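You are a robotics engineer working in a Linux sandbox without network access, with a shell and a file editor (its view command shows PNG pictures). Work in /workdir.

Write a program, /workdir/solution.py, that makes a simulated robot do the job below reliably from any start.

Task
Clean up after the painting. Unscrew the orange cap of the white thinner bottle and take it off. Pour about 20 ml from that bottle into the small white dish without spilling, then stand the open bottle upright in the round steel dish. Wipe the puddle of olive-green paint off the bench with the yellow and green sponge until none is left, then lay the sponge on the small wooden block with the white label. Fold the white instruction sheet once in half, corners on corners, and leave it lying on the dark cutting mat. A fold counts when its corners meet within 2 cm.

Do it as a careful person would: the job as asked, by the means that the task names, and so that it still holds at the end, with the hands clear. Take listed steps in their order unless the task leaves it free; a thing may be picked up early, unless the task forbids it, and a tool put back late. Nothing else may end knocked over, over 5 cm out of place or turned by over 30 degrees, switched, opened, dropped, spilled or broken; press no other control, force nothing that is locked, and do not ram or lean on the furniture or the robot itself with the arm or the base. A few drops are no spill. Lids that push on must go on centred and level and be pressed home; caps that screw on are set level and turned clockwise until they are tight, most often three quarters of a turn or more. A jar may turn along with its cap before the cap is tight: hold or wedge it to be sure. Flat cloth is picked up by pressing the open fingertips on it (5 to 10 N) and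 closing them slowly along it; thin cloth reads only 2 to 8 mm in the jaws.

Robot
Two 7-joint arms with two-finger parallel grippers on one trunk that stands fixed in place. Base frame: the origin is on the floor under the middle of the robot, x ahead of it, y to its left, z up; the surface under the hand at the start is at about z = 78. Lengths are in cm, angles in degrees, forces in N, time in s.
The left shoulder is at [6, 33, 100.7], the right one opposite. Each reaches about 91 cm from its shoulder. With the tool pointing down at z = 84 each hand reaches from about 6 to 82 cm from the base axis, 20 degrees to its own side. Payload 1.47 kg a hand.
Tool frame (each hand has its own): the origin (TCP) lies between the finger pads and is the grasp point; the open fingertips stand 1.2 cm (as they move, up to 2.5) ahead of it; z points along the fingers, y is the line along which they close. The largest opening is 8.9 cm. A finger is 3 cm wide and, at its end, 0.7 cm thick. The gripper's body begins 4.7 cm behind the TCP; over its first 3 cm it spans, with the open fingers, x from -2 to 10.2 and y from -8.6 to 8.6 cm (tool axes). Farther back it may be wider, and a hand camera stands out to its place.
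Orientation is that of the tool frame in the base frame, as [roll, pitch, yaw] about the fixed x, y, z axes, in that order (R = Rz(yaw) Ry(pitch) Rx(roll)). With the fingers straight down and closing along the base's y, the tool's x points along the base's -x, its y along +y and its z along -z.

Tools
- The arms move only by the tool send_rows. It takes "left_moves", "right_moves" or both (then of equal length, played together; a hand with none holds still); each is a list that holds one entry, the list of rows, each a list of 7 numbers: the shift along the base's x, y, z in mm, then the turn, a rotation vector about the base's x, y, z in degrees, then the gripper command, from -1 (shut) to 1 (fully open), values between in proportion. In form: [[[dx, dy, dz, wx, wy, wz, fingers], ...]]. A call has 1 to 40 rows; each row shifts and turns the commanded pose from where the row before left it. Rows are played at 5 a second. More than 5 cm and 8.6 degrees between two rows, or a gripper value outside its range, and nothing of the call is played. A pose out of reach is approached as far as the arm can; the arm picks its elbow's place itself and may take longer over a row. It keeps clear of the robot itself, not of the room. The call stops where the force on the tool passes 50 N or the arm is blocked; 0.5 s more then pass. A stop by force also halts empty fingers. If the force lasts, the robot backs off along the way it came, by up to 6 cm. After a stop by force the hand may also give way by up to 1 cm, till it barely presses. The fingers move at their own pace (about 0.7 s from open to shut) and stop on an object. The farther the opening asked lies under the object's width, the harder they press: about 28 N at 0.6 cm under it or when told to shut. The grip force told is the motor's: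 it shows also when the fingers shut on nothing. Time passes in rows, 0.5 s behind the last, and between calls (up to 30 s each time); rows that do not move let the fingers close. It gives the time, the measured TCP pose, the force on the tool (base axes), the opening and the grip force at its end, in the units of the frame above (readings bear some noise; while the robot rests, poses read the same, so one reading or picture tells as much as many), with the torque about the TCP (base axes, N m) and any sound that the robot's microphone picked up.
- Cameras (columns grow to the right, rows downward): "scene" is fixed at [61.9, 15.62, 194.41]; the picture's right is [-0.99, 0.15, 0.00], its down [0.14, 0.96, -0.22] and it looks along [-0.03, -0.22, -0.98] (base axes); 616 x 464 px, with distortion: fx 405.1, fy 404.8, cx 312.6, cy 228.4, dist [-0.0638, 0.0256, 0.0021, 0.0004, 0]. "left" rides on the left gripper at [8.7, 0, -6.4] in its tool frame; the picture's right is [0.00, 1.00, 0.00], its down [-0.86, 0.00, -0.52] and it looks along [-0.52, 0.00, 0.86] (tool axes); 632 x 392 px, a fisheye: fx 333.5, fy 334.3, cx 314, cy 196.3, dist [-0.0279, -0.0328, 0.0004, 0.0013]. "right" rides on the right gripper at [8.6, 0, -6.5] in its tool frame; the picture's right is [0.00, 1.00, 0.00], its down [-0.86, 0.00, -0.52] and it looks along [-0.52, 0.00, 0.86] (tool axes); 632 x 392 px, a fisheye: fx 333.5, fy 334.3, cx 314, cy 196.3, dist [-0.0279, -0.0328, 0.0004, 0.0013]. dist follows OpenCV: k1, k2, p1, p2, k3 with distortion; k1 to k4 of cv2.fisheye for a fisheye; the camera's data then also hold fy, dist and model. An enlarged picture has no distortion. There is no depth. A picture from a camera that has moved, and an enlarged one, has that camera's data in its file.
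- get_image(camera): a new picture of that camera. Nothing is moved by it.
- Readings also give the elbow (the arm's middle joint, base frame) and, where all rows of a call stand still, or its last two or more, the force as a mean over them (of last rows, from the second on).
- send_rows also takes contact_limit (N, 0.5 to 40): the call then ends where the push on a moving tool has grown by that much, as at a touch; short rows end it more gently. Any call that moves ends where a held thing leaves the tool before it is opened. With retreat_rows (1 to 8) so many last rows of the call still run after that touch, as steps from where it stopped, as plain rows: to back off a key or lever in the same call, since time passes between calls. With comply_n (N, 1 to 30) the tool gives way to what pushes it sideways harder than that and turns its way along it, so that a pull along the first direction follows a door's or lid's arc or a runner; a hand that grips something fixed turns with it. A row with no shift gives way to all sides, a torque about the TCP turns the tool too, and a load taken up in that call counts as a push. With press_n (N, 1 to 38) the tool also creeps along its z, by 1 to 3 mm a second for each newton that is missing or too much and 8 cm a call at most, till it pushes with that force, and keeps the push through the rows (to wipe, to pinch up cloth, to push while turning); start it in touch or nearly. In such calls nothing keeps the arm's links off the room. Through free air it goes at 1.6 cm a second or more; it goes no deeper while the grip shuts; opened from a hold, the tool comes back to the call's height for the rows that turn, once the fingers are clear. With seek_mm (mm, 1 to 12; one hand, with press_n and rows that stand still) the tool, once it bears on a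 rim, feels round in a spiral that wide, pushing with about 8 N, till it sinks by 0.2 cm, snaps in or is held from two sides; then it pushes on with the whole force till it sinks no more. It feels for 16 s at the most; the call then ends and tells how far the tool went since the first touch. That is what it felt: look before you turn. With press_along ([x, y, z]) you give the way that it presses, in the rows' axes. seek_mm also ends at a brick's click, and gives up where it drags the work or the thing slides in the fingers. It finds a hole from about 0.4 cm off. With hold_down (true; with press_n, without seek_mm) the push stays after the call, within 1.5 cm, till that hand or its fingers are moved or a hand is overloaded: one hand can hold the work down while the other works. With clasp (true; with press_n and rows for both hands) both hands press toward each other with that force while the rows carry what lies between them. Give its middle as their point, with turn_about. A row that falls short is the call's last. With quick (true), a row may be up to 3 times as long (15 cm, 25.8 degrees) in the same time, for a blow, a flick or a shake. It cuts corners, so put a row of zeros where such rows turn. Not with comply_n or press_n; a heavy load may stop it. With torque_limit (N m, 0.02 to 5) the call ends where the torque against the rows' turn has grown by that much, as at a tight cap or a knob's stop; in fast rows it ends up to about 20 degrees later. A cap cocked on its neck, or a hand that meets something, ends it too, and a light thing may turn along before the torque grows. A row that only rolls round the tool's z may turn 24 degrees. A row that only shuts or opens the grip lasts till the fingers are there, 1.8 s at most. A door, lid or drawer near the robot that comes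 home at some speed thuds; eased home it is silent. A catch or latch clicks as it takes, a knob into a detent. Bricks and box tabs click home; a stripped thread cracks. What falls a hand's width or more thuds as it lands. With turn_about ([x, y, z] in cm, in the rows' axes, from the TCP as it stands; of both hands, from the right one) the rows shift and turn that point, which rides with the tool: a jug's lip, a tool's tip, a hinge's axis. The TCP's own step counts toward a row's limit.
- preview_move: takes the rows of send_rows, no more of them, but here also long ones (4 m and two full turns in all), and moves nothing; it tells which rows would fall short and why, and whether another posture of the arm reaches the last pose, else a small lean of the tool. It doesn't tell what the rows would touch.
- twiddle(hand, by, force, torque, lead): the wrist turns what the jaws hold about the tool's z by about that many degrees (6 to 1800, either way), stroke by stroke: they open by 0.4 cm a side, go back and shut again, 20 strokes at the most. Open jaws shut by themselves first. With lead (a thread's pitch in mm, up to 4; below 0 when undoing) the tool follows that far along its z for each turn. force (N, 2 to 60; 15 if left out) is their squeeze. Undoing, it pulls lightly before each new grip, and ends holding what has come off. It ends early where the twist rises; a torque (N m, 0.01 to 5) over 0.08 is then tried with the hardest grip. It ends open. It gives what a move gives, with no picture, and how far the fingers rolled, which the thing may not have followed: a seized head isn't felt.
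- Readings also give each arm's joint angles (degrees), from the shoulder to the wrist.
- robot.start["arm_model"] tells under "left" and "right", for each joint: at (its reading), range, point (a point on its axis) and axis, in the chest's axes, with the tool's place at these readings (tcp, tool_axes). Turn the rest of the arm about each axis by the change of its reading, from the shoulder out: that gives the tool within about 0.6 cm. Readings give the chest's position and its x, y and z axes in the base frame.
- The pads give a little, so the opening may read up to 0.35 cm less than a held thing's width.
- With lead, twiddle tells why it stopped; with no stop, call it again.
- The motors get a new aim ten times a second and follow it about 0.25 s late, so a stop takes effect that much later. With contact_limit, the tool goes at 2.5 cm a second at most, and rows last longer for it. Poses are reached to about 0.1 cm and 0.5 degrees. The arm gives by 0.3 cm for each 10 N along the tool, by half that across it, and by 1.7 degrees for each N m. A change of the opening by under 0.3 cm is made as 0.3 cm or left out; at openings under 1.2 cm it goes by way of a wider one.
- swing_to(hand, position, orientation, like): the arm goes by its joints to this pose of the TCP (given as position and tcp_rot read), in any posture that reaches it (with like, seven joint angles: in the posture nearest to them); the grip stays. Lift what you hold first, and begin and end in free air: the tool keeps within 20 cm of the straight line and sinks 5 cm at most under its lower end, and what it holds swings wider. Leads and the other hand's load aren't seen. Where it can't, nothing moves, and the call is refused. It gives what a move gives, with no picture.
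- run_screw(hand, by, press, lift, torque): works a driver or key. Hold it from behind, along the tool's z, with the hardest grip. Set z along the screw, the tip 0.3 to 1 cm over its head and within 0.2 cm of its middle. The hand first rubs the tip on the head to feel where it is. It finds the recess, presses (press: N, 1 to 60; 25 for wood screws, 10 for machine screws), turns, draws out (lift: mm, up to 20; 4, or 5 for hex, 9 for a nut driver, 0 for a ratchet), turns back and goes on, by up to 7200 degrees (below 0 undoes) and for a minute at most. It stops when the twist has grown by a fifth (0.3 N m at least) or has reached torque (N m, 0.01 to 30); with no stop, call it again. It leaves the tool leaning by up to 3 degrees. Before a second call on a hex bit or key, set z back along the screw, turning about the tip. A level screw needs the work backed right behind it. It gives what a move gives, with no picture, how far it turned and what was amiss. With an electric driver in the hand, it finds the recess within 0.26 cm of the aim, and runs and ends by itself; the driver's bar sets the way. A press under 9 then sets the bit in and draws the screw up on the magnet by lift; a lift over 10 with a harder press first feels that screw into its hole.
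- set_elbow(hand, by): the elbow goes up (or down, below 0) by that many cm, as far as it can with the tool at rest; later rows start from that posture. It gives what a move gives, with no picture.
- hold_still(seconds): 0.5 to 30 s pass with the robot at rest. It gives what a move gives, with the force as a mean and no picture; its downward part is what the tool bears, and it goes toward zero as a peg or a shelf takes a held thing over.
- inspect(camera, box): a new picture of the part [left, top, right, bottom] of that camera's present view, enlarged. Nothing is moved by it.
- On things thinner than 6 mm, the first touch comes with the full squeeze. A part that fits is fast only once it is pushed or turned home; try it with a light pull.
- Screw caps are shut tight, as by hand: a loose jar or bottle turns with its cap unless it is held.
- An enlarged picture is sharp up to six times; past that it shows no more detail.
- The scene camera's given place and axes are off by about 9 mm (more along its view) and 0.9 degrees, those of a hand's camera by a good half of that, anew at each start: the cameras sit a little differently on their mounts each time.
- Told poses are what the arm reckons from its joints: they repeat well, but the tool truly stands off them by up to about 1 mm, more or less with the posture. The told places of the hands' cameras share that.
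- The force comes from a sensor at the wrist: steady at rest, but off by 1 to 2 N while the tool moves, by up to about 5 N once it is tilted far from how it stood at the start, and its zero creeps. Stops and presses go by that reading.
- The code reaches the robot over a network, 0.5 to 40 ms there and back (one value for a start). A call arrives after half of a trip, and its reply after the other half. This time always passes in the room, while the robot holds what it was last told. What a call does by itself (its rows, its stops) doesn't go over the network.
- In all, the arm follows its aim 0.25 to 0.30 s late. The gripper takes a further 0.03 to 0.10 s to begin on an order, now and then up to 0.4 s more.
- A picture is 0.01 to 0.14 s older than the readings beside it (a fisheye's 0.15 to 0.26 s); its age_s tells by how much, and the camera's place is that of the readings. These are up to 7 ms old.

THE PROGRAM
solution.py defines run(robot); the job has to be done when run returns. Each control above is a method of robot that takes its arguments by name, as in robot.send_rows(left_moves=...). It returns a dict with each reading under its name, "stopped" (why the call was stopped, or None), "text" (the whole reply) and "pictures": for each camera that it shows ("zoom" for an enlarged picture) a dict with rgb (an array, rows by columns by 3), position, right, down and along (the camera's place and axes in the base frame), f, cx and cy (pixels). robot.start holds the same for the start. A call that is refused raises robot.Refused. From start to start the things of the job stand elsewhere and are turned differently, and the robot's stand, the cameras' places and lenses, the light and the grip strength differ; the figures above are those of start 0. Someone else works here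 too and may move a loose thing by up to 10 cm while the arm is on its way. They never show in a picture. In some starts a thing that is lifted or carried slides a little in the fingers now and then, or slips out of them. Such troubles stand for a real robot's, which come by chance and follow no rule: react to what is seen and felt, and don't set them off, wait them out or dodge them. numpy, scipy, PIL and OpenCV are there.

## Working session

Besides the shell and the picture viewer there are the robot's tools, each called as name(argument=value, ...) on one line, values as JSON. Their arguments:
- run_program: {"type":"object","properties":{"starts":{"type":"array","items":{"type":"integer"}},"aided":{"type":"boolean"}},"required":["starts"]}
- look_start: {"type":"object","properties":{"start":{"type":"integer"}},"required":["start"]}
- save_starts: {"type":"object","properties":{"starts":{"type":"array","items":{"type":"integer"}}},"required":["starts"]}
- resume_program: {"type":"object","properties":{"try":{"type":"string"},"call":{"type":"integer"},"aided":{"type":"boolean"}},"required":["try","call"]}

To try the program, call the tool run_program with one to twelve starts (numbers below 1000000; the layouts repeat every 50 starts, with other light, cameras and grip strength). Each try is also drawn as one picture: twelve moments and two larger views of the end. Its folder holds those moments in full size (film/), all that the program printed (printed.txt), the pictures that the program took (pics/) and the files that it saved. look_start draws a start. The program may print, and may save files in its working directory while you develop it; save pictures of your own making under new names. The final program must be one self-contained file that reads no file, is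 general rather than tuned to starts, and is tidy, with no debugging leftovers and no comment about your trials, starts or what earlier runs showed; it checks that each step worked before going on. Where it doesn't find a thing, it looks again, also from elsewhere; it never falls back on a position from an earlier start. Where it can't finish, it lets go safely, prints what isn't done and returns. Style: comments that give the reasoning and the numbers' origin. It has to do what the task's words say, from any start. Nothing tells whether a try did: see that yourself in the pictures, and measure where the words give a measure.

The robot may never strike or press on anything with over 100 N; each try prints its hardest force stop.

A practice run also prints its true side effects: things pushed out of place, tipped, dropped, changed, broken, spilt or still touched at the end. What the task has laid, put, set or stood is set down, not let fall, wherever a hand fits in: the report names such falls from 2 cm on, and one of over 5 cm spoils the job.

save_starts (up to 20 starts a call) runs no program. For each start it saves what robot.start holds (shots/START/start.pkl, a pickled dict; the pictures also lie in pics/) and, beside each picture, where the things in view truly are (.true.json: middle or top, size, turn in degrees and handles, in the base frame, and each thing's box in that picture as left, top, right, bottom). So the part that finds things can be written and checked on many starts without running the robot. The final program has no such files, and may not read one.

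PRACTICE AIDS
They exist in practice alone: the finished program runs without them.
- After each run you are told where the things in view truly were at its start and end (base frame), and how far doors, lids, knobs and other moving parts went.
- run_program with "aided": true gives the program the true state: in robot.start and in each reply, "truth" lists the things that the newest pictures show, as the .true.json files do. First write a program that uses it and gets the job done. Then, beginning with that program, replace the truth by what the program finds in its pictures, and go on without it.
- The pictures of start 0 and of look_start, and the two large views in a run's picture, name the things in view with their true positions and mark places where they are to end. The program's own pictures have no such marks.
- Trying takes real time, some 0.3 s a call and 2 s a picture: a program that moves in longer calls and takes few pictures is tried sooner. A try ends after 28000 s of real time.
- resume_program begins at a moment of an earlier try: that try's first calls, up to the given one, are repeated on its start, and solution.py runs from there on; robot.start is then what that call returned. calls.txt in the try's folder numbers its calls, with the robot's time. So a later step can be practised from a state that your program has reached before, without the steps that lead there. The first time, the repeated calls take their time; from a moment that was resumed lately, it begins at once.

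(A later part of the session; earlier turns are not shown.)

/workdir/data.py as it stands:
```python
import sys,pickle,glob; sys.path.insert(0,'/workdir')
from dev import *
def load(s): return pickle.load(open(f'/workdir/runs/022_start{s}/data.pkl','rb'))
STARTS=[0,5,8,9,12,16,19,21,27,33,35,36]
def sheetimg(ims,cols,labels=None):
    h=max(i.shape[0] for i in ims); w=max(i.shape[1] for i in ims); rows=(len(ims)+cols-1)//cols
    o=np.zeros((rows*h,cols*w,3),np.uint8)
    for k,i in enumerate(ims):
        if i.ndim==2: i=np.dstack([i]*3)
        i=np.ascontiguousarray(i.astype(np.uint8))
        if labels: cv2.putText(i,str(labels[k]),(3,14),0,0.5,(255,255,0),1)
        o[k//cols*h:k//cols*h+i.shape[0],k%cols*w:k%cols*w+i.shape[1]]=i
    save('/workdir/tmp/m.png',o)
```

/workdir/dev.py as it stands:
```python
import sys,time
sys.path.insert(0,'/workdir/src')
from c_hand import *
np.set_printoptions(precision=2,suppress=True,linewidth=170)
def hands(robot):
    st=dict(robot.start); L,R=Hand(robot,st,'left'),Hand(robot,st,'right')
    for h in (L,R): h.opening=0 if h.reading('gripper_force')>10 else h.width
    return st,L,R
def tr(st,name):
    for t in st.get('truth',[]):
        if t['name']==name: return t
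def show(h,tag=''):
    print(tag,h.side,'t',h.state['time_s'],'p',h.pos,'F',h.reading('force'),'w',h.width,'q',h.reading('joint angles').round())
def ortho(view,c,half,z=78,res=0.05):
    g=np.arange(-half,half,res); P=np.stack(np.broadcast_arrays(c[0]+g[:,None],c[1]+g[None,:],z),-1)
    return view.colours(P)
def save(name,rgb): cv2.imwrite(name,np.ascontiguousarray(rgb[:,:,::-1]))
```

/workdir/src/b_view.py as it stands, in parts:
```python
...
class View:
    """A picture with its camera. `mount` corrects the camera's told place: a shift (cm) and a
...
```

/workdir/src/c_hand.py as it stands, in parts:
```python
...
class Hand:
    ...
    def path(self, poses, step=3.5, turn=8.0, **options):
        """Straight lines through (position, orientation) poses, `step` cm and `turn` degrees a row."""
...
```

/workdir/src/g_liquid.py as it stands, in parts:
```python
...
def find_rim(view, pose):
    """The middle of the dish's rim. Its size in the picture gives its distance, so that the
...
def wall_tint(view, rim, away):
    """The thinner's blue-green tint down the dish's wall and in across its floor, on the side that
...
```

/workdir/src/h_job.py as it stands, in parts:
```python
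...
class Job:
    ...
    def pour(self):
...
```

run_program(starts=[0,5,12,19])

```text
start 0: the program ran to its end; ended at 240 s after 109 calls; force stops 0; side effects: sponge was laid on the spill, not wiped over it; picture: runs/024_start0/film.png
truly, at the start (base frame, cm): thinner bottle middle [45.4, -39.7, 83.8], turned -150.0 degrees; white mixing dish middle [49.8, -29.3, 79.1], turned -117.0 degrees; dish top [33.6, 24.0, 79.4], turned -164.0 degrees; sponge middle [44.8, 37.0, 79.6]; wooden display base middle [34.2, -17.6, 78.9], turned -127.0 degrees; instruction sheet middle [70.7, 2.5, 78.3], its own corners [[55.2, 11.8, 78.0], [56.7, -8.9, 78.0], [86.1, -6.8, 78.3], [84.6, 13.9, 78.4]], 100% lying open; cutting mat top [80.3, 3.8, 78.3], turned -90.0 degrees; thinner cap middle [45.4, -39.7, 89.2], turned -150.0 degrees; timer dial middle [62.5, -33.5, 82.8], turned to 0.0 degrees (shut 0.0, open 355.0); steel parts dish middle [33.6, 24.0, 80.1], turned -164.0 degrees; kitchen timer middle [62.5, -33.5, 79.7], turned -90.0 degrees; black computer mouse middle [68.0, -21.9, 80.1], turned -87.0 degrees; left mouse button middle [70.3, -20.0, 81.0], turned to -0.0 degrees (shut 0.0, open 2.0); right mouse button middle [70.6, -23.5, 81.0], turned to -0.0 degrees (shut 0.0, open 2.0)
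truly, at the end (base frame, cm): thinner bottle middle [33.4, 24.1, 85.2], turned 164.0 degrees; white mixing dish middle [49.8, -29.3, 79.1], turned -117.0 degrees; dish top [33.6, 24.0, 79.4], turned -164.0 degrees; sponge middle [44.8, 37.0, 79.6]; wooden display base middle [34.2, -17.6, 78.9], turned -127.0 degrees; instruction sheet middle [70.7, 2.5, 78.3], its own corners [[55.2, 11.8, 78.0], [56.7, -8.9, 78.0], [86.1, -6.8, 78.3], [84.6, 13.9, 78.4]], 100% lying open; cutting mat top [80.3, 3.8, 78.3], turned -90.0 degrees; thinner cap middle [40.0, 51.2, 78.7], turned 91.0 degrees; steel parts dish middle [33.6, 24.0, 80.1], turned -164.0 degrees; timer dial middle [62.5, -33.5, 82.8], turned to 0.0 degrees (shut 0.0, open 355.0); wooden stirrer middle [60.7, 60.5, 78.1], turned -88.0 degrees; tweezer leg middle [58.7, -65.9, 78.4], turned to -0.0 degrees (shut 0.0, open 6.0); steel tweezers middle [59.3, -66.7, 78.4], turned -90.0 degrees; pencil middle [65.0, -57.5, 78.4], turned -2.0 degrees; kitchen timer middle [62.5, -33.5, 79.7], turned -90.0 degrees; yellow paint brush middle [64.2, 59.0, 78.2], turned -96.0 degrees
truly, parts that move: timer dial turns from 0 (shut) to 355 (open) degrees: 0 at the start, 0 to 0 on the way, 0 at the end; left mouse button turns from 0 (shut) to 2 (open) degrees: -0 at the start, -0 to -0 on the way, -0 at the end; right mouse button turns from 0 (shut) to 2 (open) degrees: -0 at the start, -0 to -0 on the way, -0 at the end; scroll wheel turns from 0 (shut) to 360 (open) degrees: 0 at the start, 0 to 0 on the way, 0 at the end; tweezer leg turns from 0 (shut) to 6 (open) degrees: -0 at the start, -0 to -0 on the way, -0 at the end; nipper handle turns from 0 (shut) to 18 (open) degrees: -0 at the start, -0 to -0 on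 the way, -0 at the end
   0.  ] [np.float64(0.76)]
  tilt 62 [ 49.78 -29.32  80.34] 0.002 1.78 1.8
  mouth [ 0.    0.01 -0.04 -0.1 ] 0.63
  found white dish [ 49.8  -29.33   0.  ] [np.float64(0.79)]
  tilt 66 [ 49.79 -29.34  80.35] 0.003 0.48 35.9
  mouth [-0.01  0.04  0.06  0.16] 0.65
  found white dish [ 49.82 -29.3    0.  ] [np.float64(0.81)]
  tilt 70 [ 49.81 -29.33  80.32] 0.002 0.3 41.4
  mouth [ 0.   -0.05  0.04 -0.19] 0.67
  found white dish [ 49.82 -29.3    0.  ] [np.float64(0.81)]
  tilt 72 [ 49.81 -29.32  80.33] 0.002 2.1 0.0
  mouth [ 0.    0.01 -0.04 -0.26] 0.67
  found white dish [ 49.8 -29.3   0. ] [np.float64(0.82)]
  tilt 74 [ 49.8  -29.32  80.33] 0.003 2.16 0.0
  mouth [-0.    0.01  0.01  0.15] 0.67
  found white dish [ 49.81 -29.32   0.  ] [np.float64(0.83), np.float64(0.27)]
  tilt 76 [ 49.81 -29.33  80.3 ] 0.003 1.25 14.4
  mouth [ 0.07 -0.01 -0.2  -0.36] 0.66
  found white dish [ 49.83 -29.28   0.  ] [np.float64(0.83), np.float64(0.26)]
  tilt 78 [ 49.83 -29.31  80.32] 0.002 0.61 32.1
  mouth [-0.1   0.06  0.11  0.44] 0.66
  found white dish [ 49.83 -29.32   0.  ] [np.float64(0.83), np.float64(0.26)]
  tilt 80 [ 49.83 -29.33  80.32] 0.004 2.16 0.0
  mouth [ 0.09 -0.02  0.07  0.14] 0.65
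  found white dish [ 49.83 -29.28   0.  ] [np.float64(0.83), np.float64(0.26)]
  tilt 81.5 [ 49.83 -29.29  80.3 ] 0.004 2.16 0.0
  mouth [-0.08 -0.01 -0.05 -0.2 ] 0.65
  found white dish [ 49.79 -29.28   0.  ] [np.float64(0.82), np.float64(0.23)]
  tilt 83 [ 49.8  -29.31  80.3 ] 0.006 1.94 0.0
  mouth [-0.01 -0.03 -0.02 -0.24] 0.63
  found white dish [ 49.81 -29.33   0.  ] [np.float64(0.82)]
  tilt 84.5 [ 49.81 -29.34  80.31] 0.017 1.65 4.5
  mouth [ 0.09  0.03 -0.07 -0.14] 0.63
  found white dish [ 49.82 -29.32   0.  ] [np.float64(0.82), np.float64(0.25)]
  tilt 86 [ 49.82 -29.32  80.3 ] 0.018 1.35 11.9
  mouth [-0.01 -0.01 -0.01 -0.01] 0.61
  found white dish [ 49.82 -29.29   0.  ] [np.float64(0.8), np.float64(0.24)]
  tilt 87.5 [ 49.83 -29.31  80.28] 0.018 1.17 16.5
  mouth [-0.    0.03  0.05  0.33] 0.61
  found white dish [ 49.82 -29.32   0.  ] [np.float64(0.8), np.float64(0.23)]
  tilt 89 [ 49.83 -29.33  80.3 ] 0.046 1.01 20.8
pour sim 201.1 real 474
  mouth [-0.1  -0.02  0.18  0.12] 0.48
  found steel dish [33.68 24.07  0.  ] [np.float64(0.71)]
  STOP left stopped in row 9 (left hand): the force on the tool changed by as much as was asked; the commanded pose now li
  set down True 0.01999999999999602
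  mouth [-0.12  0.16 -0.2  -1.  ] 0.6
stand_bottle sim 240.3 real 536

start 5: the program ran to its end; ended at 216 s after 94 calls; force stops 0; side effects: sponge was laid on the spill, not wiped over it; picture: runs/024_start5/film.png
truly, at the start (base frame, cm): thinner bottle middle [27.8, -22.7, 83.8], turned 92.0 degrees; white mixing dish middle [36.0, -1.1, 79.1], turned 173.0 degrees; dish top [31.8, 30.0, 79.4], turned 130.0 degrees; sponge middle [39.1, 43.1, 79.6]; wooden display base middle [32.7, -37.3, 78.9], turned 39.0 degrees; instruction sheet middle [65.7, 7.5, 78.3], its own corners [[50.2, 16.8, 78.0], [51.7, -3.9, 78.0], [81.1, -1.8, 78.3], [79.6, 18.9, 78.4]], 100% lying open; cutting mat top [75.3, 8.8, 78.3], turned -90.0 degrees; thinner cap middle [27.8, -22.7, 89.2], turned 92.0 degrees; steel parts dish middle [31.8, 30.0, 80.1], turned 130.0 degrees; timer dial middle [57.5, -28.5, 82.8], turned to 0.0 degrees (shut 0.0, open 355.0); kitchen timer middle [57.5, -28.5, 79.7], turned -90.0 degrees; black computer mouse middle [63.0, -16.9, 80.1], turned -87.0 degrees; left mouse button middle [65.3, -15.0, 81.0], turned to -0.0 degrees (shut 0.0, open 2.0); right mouse button middle [65.6, -18.5, 81.0], turned to -0.0 degrees (shut 0.0, open 2.0); curved black tubing middle [65.0, 23.9, 78.4]
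truly, at the end (base frame, cm): thinner bottle middle [31.2, 30.4, 85.2], turned 12.0 degrees; white mixing dish middle [36.0, -1.1, 79.1], turned 173.0 degrees; dish top [31.8, 30.0, 79.4], turned 130.0 degrees; sponge middle [39.1, 43.1, 79.6]; wooden display base middle [32.7, -37.3, 78.9], turned 39.0 degrees; instruction sheet middle [65.7, 7.5, 78.3], its own corners [[50.2, 16.8, 78.0], [51.7, -3.9, 78.0], [81.1, -1.8, 78.3], [79.6, 18.9, 78.4]], 100% lying open; cutting mat top [75.3, 8.8, 78.3], turned -90.0 degrees; thinner cap middle [52.8, 47.1, 78.7], turned -87.0 degrees; steel parts dish middle [31.8, 30.0, 80.1], turned 130.0 degrees; tweezer leg middle [53.7, -60.9, 78.4], turned to -0.0 degrees (shut 0.0, open 6.0); steel tweezers middle [54.3, -61.7, 78.4], turned -90.0 degrees; pencil middle [60.0, -52.5, 78.4], turned -2.0 degrees; wooden stirrer middle [55.7, 65.5, 78.1], turned -88.0 degrees; timer dial middle [57.5, -28.5, 82.8], turned to 0.0 degrees (shut 0.0, open 355.0); yellow paint brush middle [59.2, 64.1, 78.2], turned -96.0 degrees; kitchen timer middle [57.5, -28.5, 79.7], turned -90.0 degrees
truly, parts that move: timer dial turns from 0 (shut) to 355 (open) degrees: 0 at the start, 0 to 0 on the way, 0 at the end; left mouse button turns from 0 (shut) to 2 (open) degrees: -0 at the start, -0 to -0 on the way, -0 at the end; right mouse button turns from 0 (shut) to 2 (open) degrees: -0 at the start, -0 to -0 on the way, -0 at the end; scroll wheel turns from 0 (shut) to 360 (open) degrees: 0 at the start, 0 to 0 on the way, 0 at the end; tweezer leg turns from 0 (shut) to 6 (open) degrees: -0 at the start, -0 to -0 on the way, -0 at the end
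 [np.float64(0.65)]
  mouth [-0.1  -0.02 -0.04 -0.03] 0.52
  found white dish [36.12 -1.1   0.  ] [np.float64(0.65)]
  tilt 55 [36.12 -1.15 80.26] 0.01 2.13 0.0
  mouth [ 0.03 -0.04 -0.01 -0.16] 0.5
  found white dish [36.19 -1.08  0.  ] [np.float64(0.74)]
  tilt 62 [36.17 -1.1  80.19] 0.011 1.97 0.0
  mouth [-0.    0.02  0.06  0.03] 0.49
  found white dish [36.13 -1.09  0.  ] [np.float64(0.77)]
  tilt 66 [36.14 -1.11 80.17] 0.005 1.99 0.0
  mouth [ 0.   -0.02 -0.08 -0.11] 0.46
  found white dish [36.12 -1.13  0.  ] [np.float64(0.79)]
  tilt 70 [36.14 -1.13 80.18] 0.005 1.66 4.3
  mouth [-0.01  0.03 -0.04 -0.04] 0.46
  found white dish [36.2  -1.13  0.  ] [np.float64(0.8)]
  tilt 72 [36.16 -1.15 80.18] 0.007 0.61 32.1
  mouth [ 0.01 -0.04  0.09 -0.01] 0.45
  found white dish [36.14 -1.1   0.  ] [np.float64(0.8)]
  tilt 74 [36.14 -1.13 80.14] 0.005 1.25 14.4
  mouth [-0.03  0.02 -0.07 -0.09] 0.44
  found white dish [36.16 -1.12  0.  ] [np.float64(0.81)]
  tilt 76 [36.14 -1.14 80.17] 0.008 1.64 4.8
  mouth [-0.01  0.01  0.07  0.12] 0.44
  found white dish [36.16 -1.13  0.  ] [np.float64(0.82)]
  tilt 78 [36.16 -1.16 80.14] 0.008 1.67 4.0
  mouth [ 0.03  0.02 -0.06  0.06] 0.42
  found white dish [36.14 -1.15  0.  ] [np.float64(0.82)]
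  tilt 80 [36.15 -1.14 80.17] 0.005 1.64 4.8
  mouth [-0.   -0.05  0.02 -0.36] 0.42
  found white dish [36.15 -1.13  0.  ] [np.float64(0.83)]
  tilt 81.5 [36.14 -1.13 80.14] 0.01 1.65 4.5
  mouth [0.04 0.08 0.   0.17] 0.42
  found white dish [36.2  -1.14  0.  ] [np.float64(0.82)]
  tilt 83 [36.16 -1.15 80.16] 0.011 1.69 3.6
  mouth [-0.03 -0.07  0.01 -0.01] 0.42
  found white dish [36.12 -1.14  0.  ] [np.float64(0.82)]
  tilt 84.5 [36.14 -1.15 80.17] 0.008 1.68 3.8
  mouth [ 0.01  0.05 -0.05 -0.34] 0.42
  found white dish [36.16 -1.14  0.  ] [np.float64(0.81)]
  tilt 86 [36.16 -1.14 80.16] 0.013 1.67 4.0
  mouth [-0.01 -0.03  0.05  0.25] 0.43
  found white dish [36.16 -1.17  0.  ] [np.float64(0.81)]
  tilt 87.5 [36.15 -1.15 80.17] 0.026 1.69 3.6
  mouth [-0.   -0.01  0.07  0.43] 0.42
  found white dish [36.15 -1.13  0.  ] [np.float64(0.8)]
  tilt 89 [36.13 -1.14 80.15] 0.013 1.61 5.5
pour sim 179.1 real 424
  mouth [ 0.08 -0.03  0.05 -0.2 ] 0.49
  found steel dish [31.69 30.02  0.  ] [np.float64(0.85)]
  STOP left stopped in row 9 (left hand): the force on the tool changed by as much as was asked; the commanded pose now li
  set down True 0.010000000000005116
  mouth [-0.43  0.03 -0.89 -1.12] 0.59
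stand_bottle sim 216.1 real 488

start 12: the program ran to its end; ended at 241 s after 109 calls; force stops 0; side effects: sponge was laid on the spill, not wiped over it; picture: runs/024_start12/film.png
truly, at the start (base frame, cm): thinner bottle middle [46.4, -40.6, 83.8], turned 5.0 degrees; white mixing dish middle [33.2, 1.7, 79.1], turned 176.0 degrees; dish top [53.2, 31.1, 79.4], turned 102.0 degrees; sponge middle [37.4, 23.2, 79.6]; wooden display base middle [35.9, -17.9, 78.9], turned -64.0 degrees; instruction sheet middle [70.7, -2.5, 78.3], its own corners [[55.2, 6.8, 78.0], [56.7, -13.9, 78.0], [86.1, -11.8, 78.3], [84.6, 8.9, 78.4]], 100% lying open; cutting mat top [80.3, -1.2, 78.3], turned -90.0 degrees; thinner cap middle [46.4, -40.6, 89.2], turned 5.0 degrees; timer dial middle [62.5, -38.5, 82.8], turned to 0.0 degrees (shut 0.0, open 355.0); kitchen timer middle [62.5, -38.5, 79.7], turned -90.0 degrees; black computer mouse middle [68.0, -26.9, 80.1], turned -87.0 degrees; left mouse button middle [70.3, -25.0, 81.0], turned to -0.0 degrees (shut 0.0, open 2.0); right mouse button middle [70.6, -28.5, 81.0], turned to -0.0 degrees (shut 0.0, open 2.0); steel parts dish middle [53.2, 31.1, 80.1], turned 102.0 degrees
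truly, at the end (base frame, cm): thinner bottle middle [52.7, 31.1, 85.2], turned -28.0 degrees; white mixing dish middle [33.2, 1.7, 79.1], turned 176.0 degrees; dish top [53.2, 31.1, 79.4], turned 102.0 degrees; sponge middle [37.4, 23.2, 79.6]; wooden display base middle [35.9, -17.9, 78.9], turned -64.0 degrees; instruction sheet middle [70.7, -2.5, 78.3], its own corners [[55.2, 6.8, 78.0], [56.7, -13.9, 78.0], [86.1, -11.8, 78.3], [84.6, 8.9, 78.4]], 100% lying open; cutting mat top [80.3, -1.2, 78.3], turned -90.0 degrees; thinner cap middle [39.7, 45.0, 78.7], turned -139.0 degrees; steel parts dish middle [53.2, 31.1, 80.1], turned 102.0 degrees; timer dial middle [62.5, -38.5, 82.8], turned to 0.0 degrees (shut 0.0, open 355.0); wooden stirrer middle [60.7, 55.5, 78.1], turned -88.0 degrees; kitchen timer middle [62.5, -38.5, 79.7], turned -90.0 degrees; yellow paint brush middle [64.2, 54.0, 78.2], turned -96.0 degrees; tweezer leg middle [58.7, -70.9, 78.4], turned to -0.0 degrees (shut 0.0, open 6.0); steel tweezers middle [59.3, -71.7, 78.4], turned -90.0 degrees; pencil middle [65.0, -62.5, 78.4], turned -2.0 degrees
truly, parts that move: timer dial turns from 0 (shut) to 355 (open) degrees: 0 at the start, 0 to 0 on the way, 0 at the end; left mouse button turns from 0 (shut) to 2 (open) degrees: -0 at the start, -0 to -0 on the way, -0 at the end; right mouse button turns from 0 (shut) to 2 (open) degrees: -0 at the start, -0 to -0 on the way, -0 at the end; lamp head turns from -25 (shut) to 45 (open) degrees: 0 at the start, 0 to 0 on the way, 0 at the end; scroll wheel turns from 0 (shut) to 360 (open) degrees: 0 at the start, 0 to 0 on the way, 0 at the end; tweezer leg turns from 0 (shut) to 6 (open) degrees: -0 at the start, -0 to -0 on the way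, -0 at the end
64(0.55)]
  mouth [-0.11 -0.    0.    0.69] 0.44
  found white dish [33.23  1.86  0.  ] [np.float64(0.65)]
  tilt 55 [33.26  1.71 80.48] 0.02 1.72 2.9
  mouth [ 0.03  0.01 -0.08 -0.47] 0.42
  found white dish [33.22  1.87  0.  ] [np.float64(0.7)]
  tilt 62 [33.25  1.75 80.45] 0.007 1.68 3.8
  mouth [ 0.02  0.01  0.01 -0.01] 0.41
  found white dish [33.2   1.82  0.  ] [np.float64(0.72)]
  tilt 66 [33.24  1.76 80.42] 0.01 0.94 22.7
  mouth [-0.03  0.02 -0.04  0.1 ] 0.39
  found white dish [33.21  1.79  0.  ] [np.float64(0.71)]
  tilt 70 [33.26  1.76 80.43] 0.007 1.64 4.8
  mouth [ 0.01 -0.02  0.02 -0.07] 0.39
  found white dish [33.2   1.84  0.  ] [np.float64(0.72)]
  tilt 72 [33.24  1.79 80.41] 0.006 0.86 24.9
  mouth [ 0.   -0.03 -0.01 -0.05] 0.38
  found white dish [33.23  1.85  0.  ] [np.float64(0.73)]
  tilt 74 [33.23  1.78 80.4 ] 0.008 0.54 34.1
  mouth [-0.01 -0.05  0.15  0.77] 0.37
  found white dish [33.25  1.85  0.  ] [np.float64(0.74)]
  tilt 76 [33.21  1.79 80.39] 0.006 1.54 7.2
  mouth [ 0.04  0.09 -0.17 -0.81] 0.37
  found white dish [33.23  1.8   0.  ] [np.float64(0.74)]
  tilt 78 [33.23  1.79 80.39] 0.009 0.86 24.9
  mouth [-0.11 -0.01  0.18  0.71] 0.36
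  found white dish [33.25  1.84  0.  ] [np.float64(0.74)]
  tilt 80 [33.24  1.8  80.36] 0.007 1.64 4.8
  mouth [ 0.07 -0.04 -0.15 -0.64] 0.37
  found white dish [33.21  1.78  0.  ] [np.float64(0.74)]
  tilt 81.5 [33.22  1.78 80.38] 0.007 0.78 27.2
  mouth [ 0.    0.05 -0.01 -0.1 ] 0.37
  found white dish [33.22  1.79  0.  ] [np.float64(0.74)]
  tilt 83 [33.21  1.79 80.37] 0.009 1.03 20.2
  mouth [-0.11 -0.08  0.24  0.83] 0.37
  found white dish [33.22  1.79  0.  ] [np.float64(0.78)]
  tilt 84.5 [33.21  1.79 80.34] 0.01 0.75 28.0
  mouth [ 0.12  0.06 -0.23 -0.9 ] 0.38
  found white dish [33.23  1.78  0.  ] [np.float64(0.69)]
  tilt 86 [33.22  1.8  80.36] 0.026 1.69 3.6
  mouth [-0.01 -0.01  0.01 -0.11] 0.38
  found white dish [33.24  1.78  0.  ] [np.float64(0.75)]
  tilt 87.5 [33.23  1.79 80.34] 0.014 1.65 4.5
  mouth [-0.   -0.01 -0.04  0.07] 0.39
  found white dish [33.23  1.77  0.  ] [np.float64(0.67)]
  tilt 89 [33.22  1.78 80.35] 0.017 1.41 10.4
pour sim 203.5 real 497
  mouth [-0.02  0.01  0.14  0.33] 0.5
  found steel dish [52.84 31.1   0.  ] [np.float64(0.78)]
  STOP left stopped in row 9 (left hand): the force on the tool changed by as much as was asked; the commanded pose now li
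  set down True 0.06999999999999318
  mouth [-0.08  0.21 -0.48  0.48] 0.58
stand_bottle sim 241.4 real 557

start 19: the program ran to its end; ended at 219 s after 94 calls; force stops 0; side effects: sponge was laid on the spill, not wiped over it; picture: runs/024_start19/film.png
truly, at the start (base frame, cm): thinner bottle middle [31.9, -5.9, 83.8], turned -41.0 degrees; white mixing dish middle [28.1, -19.4, 79.1], turned -9.0 degrees; dish top [26.0, 39.1, 79.4], turned -134.0 degrees; sponge middle [39.4, 21.3, 79.6]; wooden display base middle [38.0, -36.9, 78.9], turned 137.0 degrees; instruction sheet middle [60.7, 2.5, 78.3], its own corners [[45.2, 11.8, 78.0], [46.7, -8.9, 78.0], [76.1, -6.8, 78.3], [74.6, 13.9, 78.4]], 100% lying open; cutting mat top [70.3, 3.8, 78.3], turned -90.0 degrees; thinner cap middle [31.9, -5.9, 89.2], turned -41.0 degrees; timer dial middle [52.5, -33.5, 82.8], turned to 0.0 degrees (shut 0.0, open 355.0); left mouse button middle [60.3, -20.0, 81.0], turned to -0.0 degrees (shut 0.0, open 2.0); black computer mouse middle [58.0, -21.9, 80.1], turned -87.0 degrees; right mouse button middle [60.6, -23.5, 81.0], turned to -0.0 degrees (shut 0.0, open 2.0); kitchen timer middle [52.5, -33.5, 79.7], turned -90.0 degrees; steel parts dish middle [26.0, 39.1, 80.1], turned -134.0 degrees; curved black tubing middle [60.0, 18.8, 78.4]; narrow sprue middle [64.8, 25.7, 78.7], turned -90.0 degrees
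truly, at the end (base frame, cm): thinner bottle middle [25.8, 39.1, 85.2], turned -96.0 degrees; white mixing dish middle [28.1, -19.4, 79.1], turned -9.0 degrees; dish top [26.0, 39.1, 79.4], turned -134.0 degrees; sponge middle [39.4, 21.3, 79.6]; wooden display base middle [38.0, -36.9, 78.9], turned 137.0 degrees; instruction sheet middle [60.7, 2.5, 78.3], its own corners [[45.2, 11.8, 78.0], [46.7, -8.9, 78.0], [76.1, -6.8, 78.3], [74.6, 13.9, 78.4]], 100% lying open; cutting mat top [70.3, 3.8, 78.3], turned -90.0 degrees; thinner cap middle [40.0, 44.7, 78.7], turned 140.0 degrees; steel parts dish middle [26.0, 39.1, 80.1], turned -134.0 degrees; timer dial middle [52.5, -33.5, 82.8], turned to 0.0 degrees (shut 0.0, open 355.0); tweezer leg middle [48.7, -65.9, 78.4], turned to -0.0 degrees (shut 0.0, open 6.0); pencil middle [55.0, -57.5, 78.4], turned -2.0 degrees; steel tweezers middle [49.3, -66.7, 78.4], turned -90.0 degrees; kitchen timer middle [52.5, -33.5, 79.7], turned -90.0 degrees
truly, parts that move: timer dial turns from 0 (shut) to 355 (open) degrees: 0 at the start, 0 to 0 on the way, 0 at the end; left mouse button turns from 0 (shut) to 2 (open) degrees: -0 at the start, -0 to -0 on the way, -0 at the end; right mouse button turns from 0 (shut) to 2 (open) degrees: -0 at the start, -0 to -0 on the way, -0 at the end; scroll wheel turns from 0 (shut) to 360 (open) degrees: 0 at the start, 0 to 0 on the way, 0 at the end; tweezer leg turns from 0 (shut) to 6 (open) degrees: -0 at the start, -0 to -0 on the way, -0 at the end
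] [np.float64(0.69)]
  tilt 55 [ 28.22 -19.44  80.35] 0.012 1.03 20.2
  mouth [ 0.    0.01 -0.03 -0.2 ] 0.46
  found white dish [ 28.21 -19.4    0.  ] [np.float64(0.76)]
  tilt 62 [ 28.22 -19.42  80.35] 0.024 2.04 0.0
  mouth [ 0.06 -0.   -0.   -0.16] 0.43
  found white dish [ 28.22 -19.39   0.  ] [np.float64(0.79)]
  tilt 66 [ 28.22 -19.4   80.33] 0.006 1.62 5.2
  mouth [-0.06 -0.03 -0.   -0.06] 0.41
  found white dish [ 28.18 -19.4    0.  ] [np.float64(0.79)]
  tilt 70 [ 28.19 -19.41  80.33] 0.006 0.51 35.0
  mouth [ 0.02  0.01 -0.03  0.16] 0.4
  found white dish [ 28.19 -19.38   0.  ] [np.float64(0.81)]
  tilt 72 [ 28.19 -19.4   80.32] 0.011 1.66 4.3
  mouth [ 0.01  0.03 -0.05 -0.16] 0.38
  found white dish [ 28.21 -19.39   0.  ] [np.float64(0.81)]
  tilt 74 [ 28.2  -19.4   80.32] 0.005 0.19 44.9
  mouth [-0.01 -0.02  0.08  0.06] 0.38
  found white dish [ 28.2  -19.39   0.  ] [np.float64(0.82)]
  tilt 76 [ 28.19 -19.4   80.3 ] 0.008 1.7 3.4
  mouth [-0.    0.02  0.   -0.05] 0.36
  found white dish [ 28.21 -19.39   0.  ] [np.float64(0.83)]
  tilt 78 [ 28.2  -19.39  80.3 ] 0.006 1.23 14.9
  mouth [-0.01 -0.   -0.1  -0.2 ] 0.35
  found white dish [ 28.22 -19.39   0.  ] [np.float64(0.82)]
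  tilt 80 [ 28.22 -19.39  80.31] 0.007 1.66 4.3
  mouth [-0.02 -0.03  0.09  0.07] 0.35
  found white dish [ 28.21 -19.4    0.  ] [np.float64(0.82)]
  tilt 81.5 [ 28.21 -19.4   80.31] 0.004 1.7 3.4
  mouth [ 0.    0.05 -0.    0.16] 0.35
  found white dish [ 28.21 -19.39   0.  ] [np.float64(0.82)]
  tilt 83 [ 28.2  -19.38  80.3 ] 0.008 1.68 3.8
  mouth [-0.   -0.03 -0.06 -0.14] 0.36
  found white dish [ 28.21 -19.41   0.  ] [np.float64(0.8)]
  tilt 84.5 [ 28.21 -19.4   80.32] 0.011 1.66 4.3
  mouth [ 0.03 -0.    0.06  0.03] 0.34
  found white dish [ 28.21 -19.38   0.  ] [np.float64(0.8)]
  tilt 86 [ 28.2  -19.37  80.29] 0.018 1.67 4.0
  mouth [-0.04 -0.01 -0.   -0.01] 0.34
  found white dish [ 28.2  -19.41   0.  ] [np.float64(0.78)]
  tilt 87.5 [ 28.2  -19.41  80.31] 0.012 1.45 9.4
  mouth [-0.    0.02 -0.01 -0.01] 0.34
  found white dish [ 28.21 -19.4    0.  ] [np.float64(0.78)]
  tilt 89 [ 28.21 -19.4   80.3 ] 0.016 1.19 16.0
pour sim 178.2 real 426
  mouth [-0.    0.    0.09 -0.04] 0.46
  found steel dish [25.79 39.11  0.  ] [np.float64(0.85)]
  STOP left stopped in row 9 (left hand): the force on the tool changed by as much as was asked; the commanded pose now li
  set down True -0.030000000000001137
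  mouth [-0.29  0.11 -0.28 -1.96] 0.58
stand_bottle sim 218.8 real 494
```

```bash
cd /workdir && for s in 0 5 12 19; do grep -v "mouth\|tilt\|found white" runs/024_start$s/printed.txt | cut -c1-200 | head -24; done; cat > tmp/l1.py <<'EOF'
import sys; sys.path.insert(0,'/workdir')
from data import *
from g_liquid import *
ims=[];lab=[]
for s in (0,5,12,19):
    log=pickle.load(open(f'runs/024_start{s}/pour.pkl','rb'))
    for e in log[-4:]:
        ims.append(cv2.resize(e[2]['rgb'],(460,460))); lab.append(f'{s} {e[0]}')
    print(log[-1][6])
sheetimg(ims,4,lab)
EOF
python tmp/l1.py
```

```text
  calib 1147 823 0.102 [-0.09  0.68 -0.96 -0.35 -0.07  0.2   0.22 -0.01 -0.14 -0.55 -0.6   0.25]
  found cap [ 45.28 -39.73   0.  ] [np.float64(0.81)]
  found steel dish [33.72 24.13  0.  ] [np.float64(0.62)]
  found sponge [45.01 37.11 -1.45] [np.float64(0.73)]
  found block [ 34.27 -17.44 -36.24] [np.float64(0.68), np.float64(0.25), np.float64(0.23)]
  found sheet [70.76  2.44  3.64] [np.float64(0.53), np.float64(0.28)]
survey sim 22.8 real 56
  found cap [ 45.32 -39.71   0.  ] [np.float64(0.95)]
  STOP right stopped in row 9 (right hand): the force on the tool changed by as much as was asked; the commanded pose now l
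  set down True 0.01999999999999602
  found cap [ 45.67 -13.01   0.  ] [np.float64(0.94)]
  twiddle  3.89 [-0.2 -0.1  0.1] [ 0.1 -0.3 -0.3]
  twiddle it has come off its thread and is still held 2.57 [0.  0.1 0. ] [-0.1  0.  -0.3]
uncap sim 110.9 real 191
  STOP left stopped in row 9 (left hand): the force on the tool changed by as much as was asked; the commanded pose now li
  set down True 0.0
put_cap_aside sim 124.3 real 216
pour sim 201.1 real 474
  found steel dish [33.68 24.07  0.  ] [np.float64(0.71)]
  STOP left stopped in row 9 (left hand): the force on the tool changed by as much as was asked; the commanded pose now li
  set down True 0.01999999999999602
stand_bottle sim 240.3 real 536
  calib 1317 1017 0.099 [-0.08 -0.25 -0.75 -0.25 -0.35  0.19  0.69 -0.13  0.18 -0.56 -0.12  0.55]
  found cap [ 27.9  -22.62   0.  ] [np.float64(0.85)]
  found steel dish [31.89 29.9   0.  ] [np.float64(0.66)]
  found sponge [39.22 42.82 -1.83] [np.float64(0.6)]
  found block [ 32.76 -37.15 129.86] [np.float64(0.62), np.float64(0.23)]
  found sheet [65.66  7.47  3.88] [np.float64(0.57), np.float64(0.29)]
survey sim 22.1 real 56
  found cap [ 27.69 -22.68   0.  ] [np.float64(0.82)]
  twiddle  3.87 [ 0.  -0.2 -0.1] [-1.2  1.4  0.9]
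  twiddle it has come off its thread and is still held 2.52 [ 0.  -0.3 -0.3] [-1.   1.5  1. ]
uncap sim 88.2 real 157
  STOP left stopped in row 8 (left hand): the force on the tool changed by as much as was asked; the commanded pose now li
  set down True 0.09000000000000341
put_cap_aside sim 102.5 real 182
pour sim 179.1 real 424
  found steel dish [31.69 30.02  0.  ] [np.float64(0.85)]
  STOP left stopped in row 9 (left hand): the force on the tool changed by as much as was asked; the commanded pose now li
  set down True 0.010000000000005116
stand_bottle sim 216.1 real 488
  calib 1296 822 0.12 [ 0.22 -0.22 -0.27  0.11 -0.38 -0.07 -0.02 -0.36  0.26 -0.33  0.6  -0.6 ]
  found cap [ 46.55 -40.69   0.  ] [np.float64(0.79), np.float64(0.32)]
  found steel dish [52.73 31.25  0.  ] [np.float64(0.29)]
  found sponge [37.22 23.23 87.73] [np.float64(0.74)]
  found block [ 36.03 -17.99  25.84] [np.float64(0.6), np.float64(0.24), np.float64(0.22)]
  found sheet [70.55 -2.31  4.25] [np.float64(0.46), np.float64(0.3)]
survey sim 22.7 real 56
  found cap [ 46.46 -40.65   0.  ] [np.float64(0.92)]
  STOP right stopped in row 9 (right hand): the force on the tool changed by as much as was asked; the commanded pose now l
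  set down True 0.0799999999999983
  found cap [ 46.26 -12.08   0.  ] [np.float64(0.94)]
  twiddle  3.87 [-0.1  0.1  0.2] [ 0.   0.1 -1.6]
  twiddle it has come off its thread and is still held 2.55 [-0.4  0.3  0.3] [ 0.   0.  -1.4]
uncap sim 112.9 real 208
  STOP left stopped in row 9 (left hand): the force on the tool changed by as much as was asked; the commanded pose now li
  set down True 0.0
put_cap_aside sim 126.5 real 232
pour sim 203.5 real 497
  found steel dish [52.84 31.1   0.  ] [np.float64(0.78)]
  STOP left stopped in row 9 (left hand): the force on the tool changed by as much as was asked; the commanded pose now li
  set down True 0.06999999999999318
stand_bottle sim 241.4 real 557
  calib 1181 848 0.095 [ 0.25 -0.03 -0.15 -0.22  0.11 -0.03 -0.16  0.06  0.38  0.04 -0.22 -0.17]
  found cap [31.93 -5.9   0.  ] [np.float64(0.83)]
  found steel dish [25.92 39.07  0.  ] [np.float64(0.58)]
  found sponge [ 39.37  21.26 165.39] [np.float64(0.71)]
  found block [ 38.09 -36.96 227.86] [np.float64(0.59), np.float64(0.32)]
  found sheet [60.69  2.54  4.02] [np.float64(0.53), np.float64(0.26)]
survey sim 22.4 real 51
  found cap [31.77 -5.88  0.  ] [np.float64(0.95)]
  twiddle  3.84 [-0.1  0.1 -0.2] [-2.  -0.9 -0.3]
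  twiddle it has come off its thread and is still held 2.55 [-0.2  0.2 -0.4] [-2.  -1.1 -0.2]
uncap sim 86.4 real 147
  STOP left stopped in row 9 (left hand): the force on the tool changed by as much as was asked; the commanded pose now li
  set down True 0.030000000000001137
put_cap_aside sim 100.1 real 169
pour sim 178.2 real 426
  found steel dish [25.79 39.11  0.  ] [np.float64(0.85)]
  STOP left stopped in row 9 (left hand): the force on the tool changed by as much as was asked; the commanded pose now li
  set down True -0.030000000000001137
stand_bottle sim 218.8 real 494
(array([6.28, 0.06, 0.1 ]), array([[ 1.  ,  0.  , -0.01],
       [ 0.  ,  1.  ,  0.  ],
       [ 0.01,  0.  ,  1.  ]]))
(array([6.  , 0.11, 0.51]), array([[ 1.  , -0.  , -0.01],
       [ 0.  ,  1.  ,  0.  ],
       [ 0.01,  0.  ,  1.  ]]))
(array([ 6.26,  0.08, -0.01]), array([[ 1.,  0.,  0.],
       [ 0.,  1.,  0.],
       [-0., -0.,  1.]]))
(array([6.18, 0.1 , 0.07]), array([[ 1.  ,  0.  , -0.01],
       [ 0.  ,  1.  ,  0.  ],
       [ 0.01,  0.  ,  1.  ]]))
```

View /workdir/tmp/m.png

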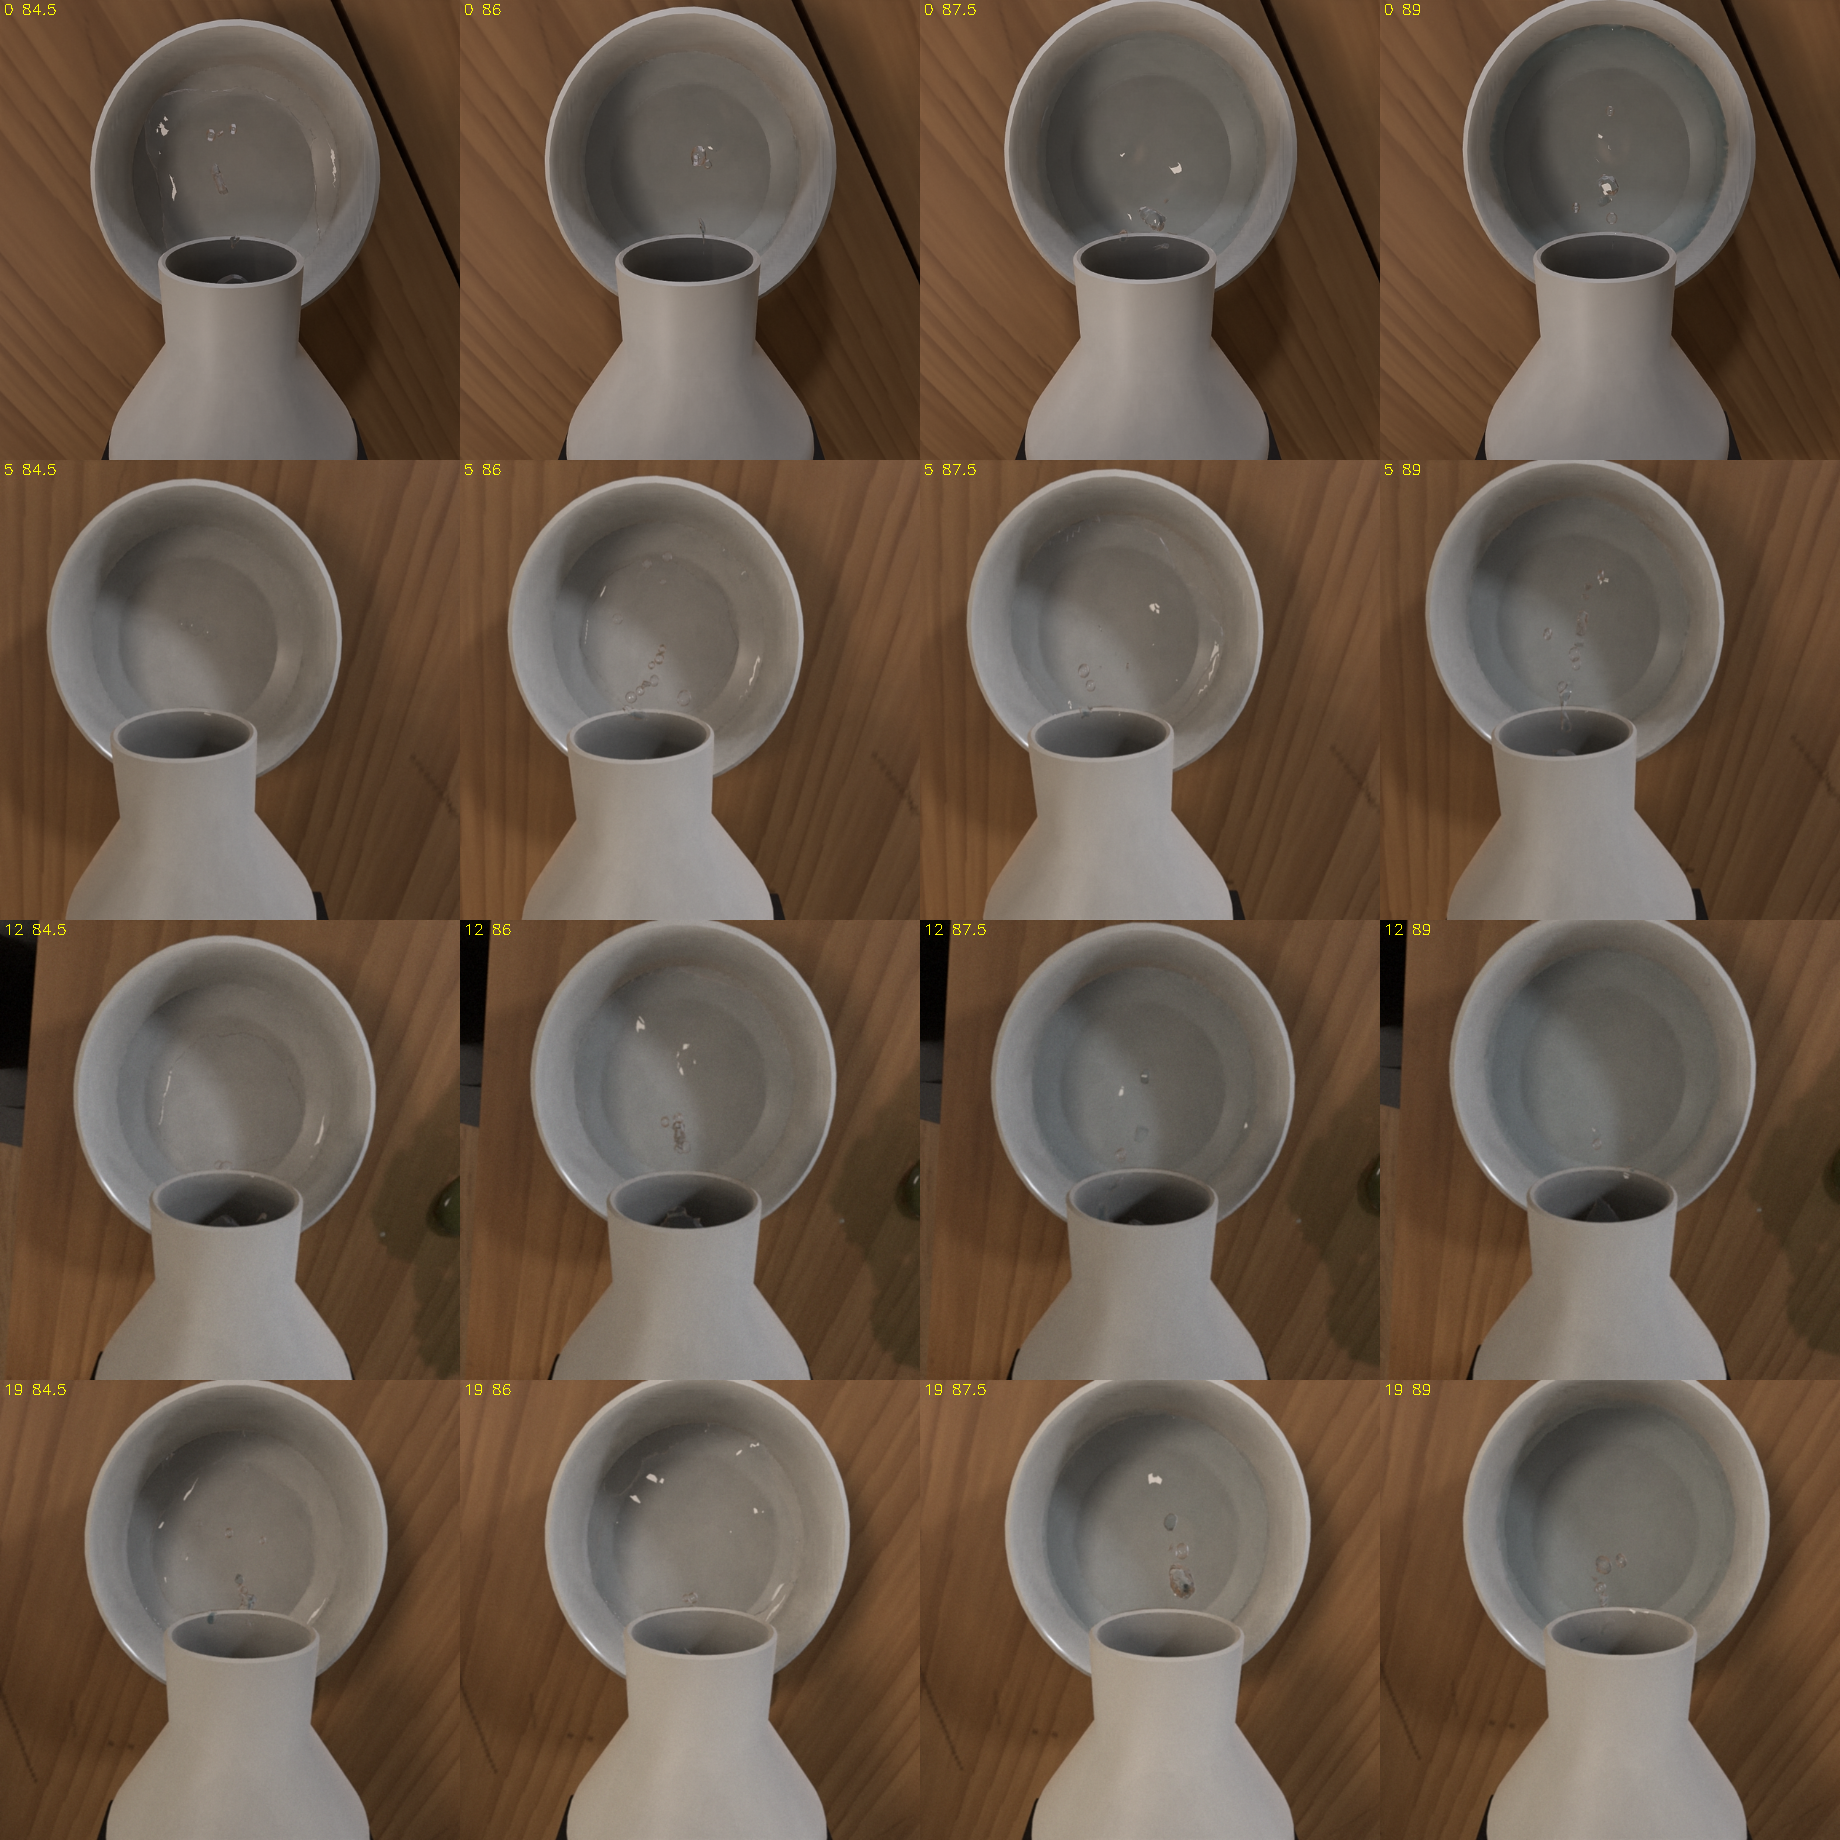

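```bash
cd /workdir && cat > tmp/l2.py <<'EOF'
import sys; sys.path.insert(0,'/workdir')
from data import *
from g_liquid import *
ims=[];lab=[]
for s in (0,5,12,19):
    log=pickle.load(open(f'runs/024_start{s}/pour.pkl','rb'))
    T=[]
    for tilt,way,pic,mount,tone,dish,mouth,pos,rot in log:
        v=View(pic,mount,tone); rim=find_rim(v,dish); d,t=wall_tint(v,rim,way); T.append(t)
    I=np.full((420,630,3),255,np.uint8)
    for k in range(0,22,2): I[:,int((k/10-0.1)*300)]=220
    for k in range(0,420,50): I[k]=220
    ref=np.nanmean(T[5:8],0)
    for k,(t,e) in enumerate(zip(T,log)):
        p=np.nanmedian(t-ref,0); c=tuple(int(x) for x in cv2.applyColorMap(np.uint8([[k*18]]),cv2.COLORMAP_JET)[0,0][::-1])
        cv2.polylines(I,[np.c_[(d-0.1)*300,350-p*2000].astype(np.int32)],False,c,1)
    ims.append(I); lab.append(s)
    ims.append(cv2.resize(np.clip(np.nan_to_num(np.vstack([t-ref for t in T[-4:]]))*1500+50,0,255),(630,420))); lab.append(s)
sheetimg(ims,2,lab)
EOF
python tmp/l2.py 2>/dev/null
```

```text
(no output)
```

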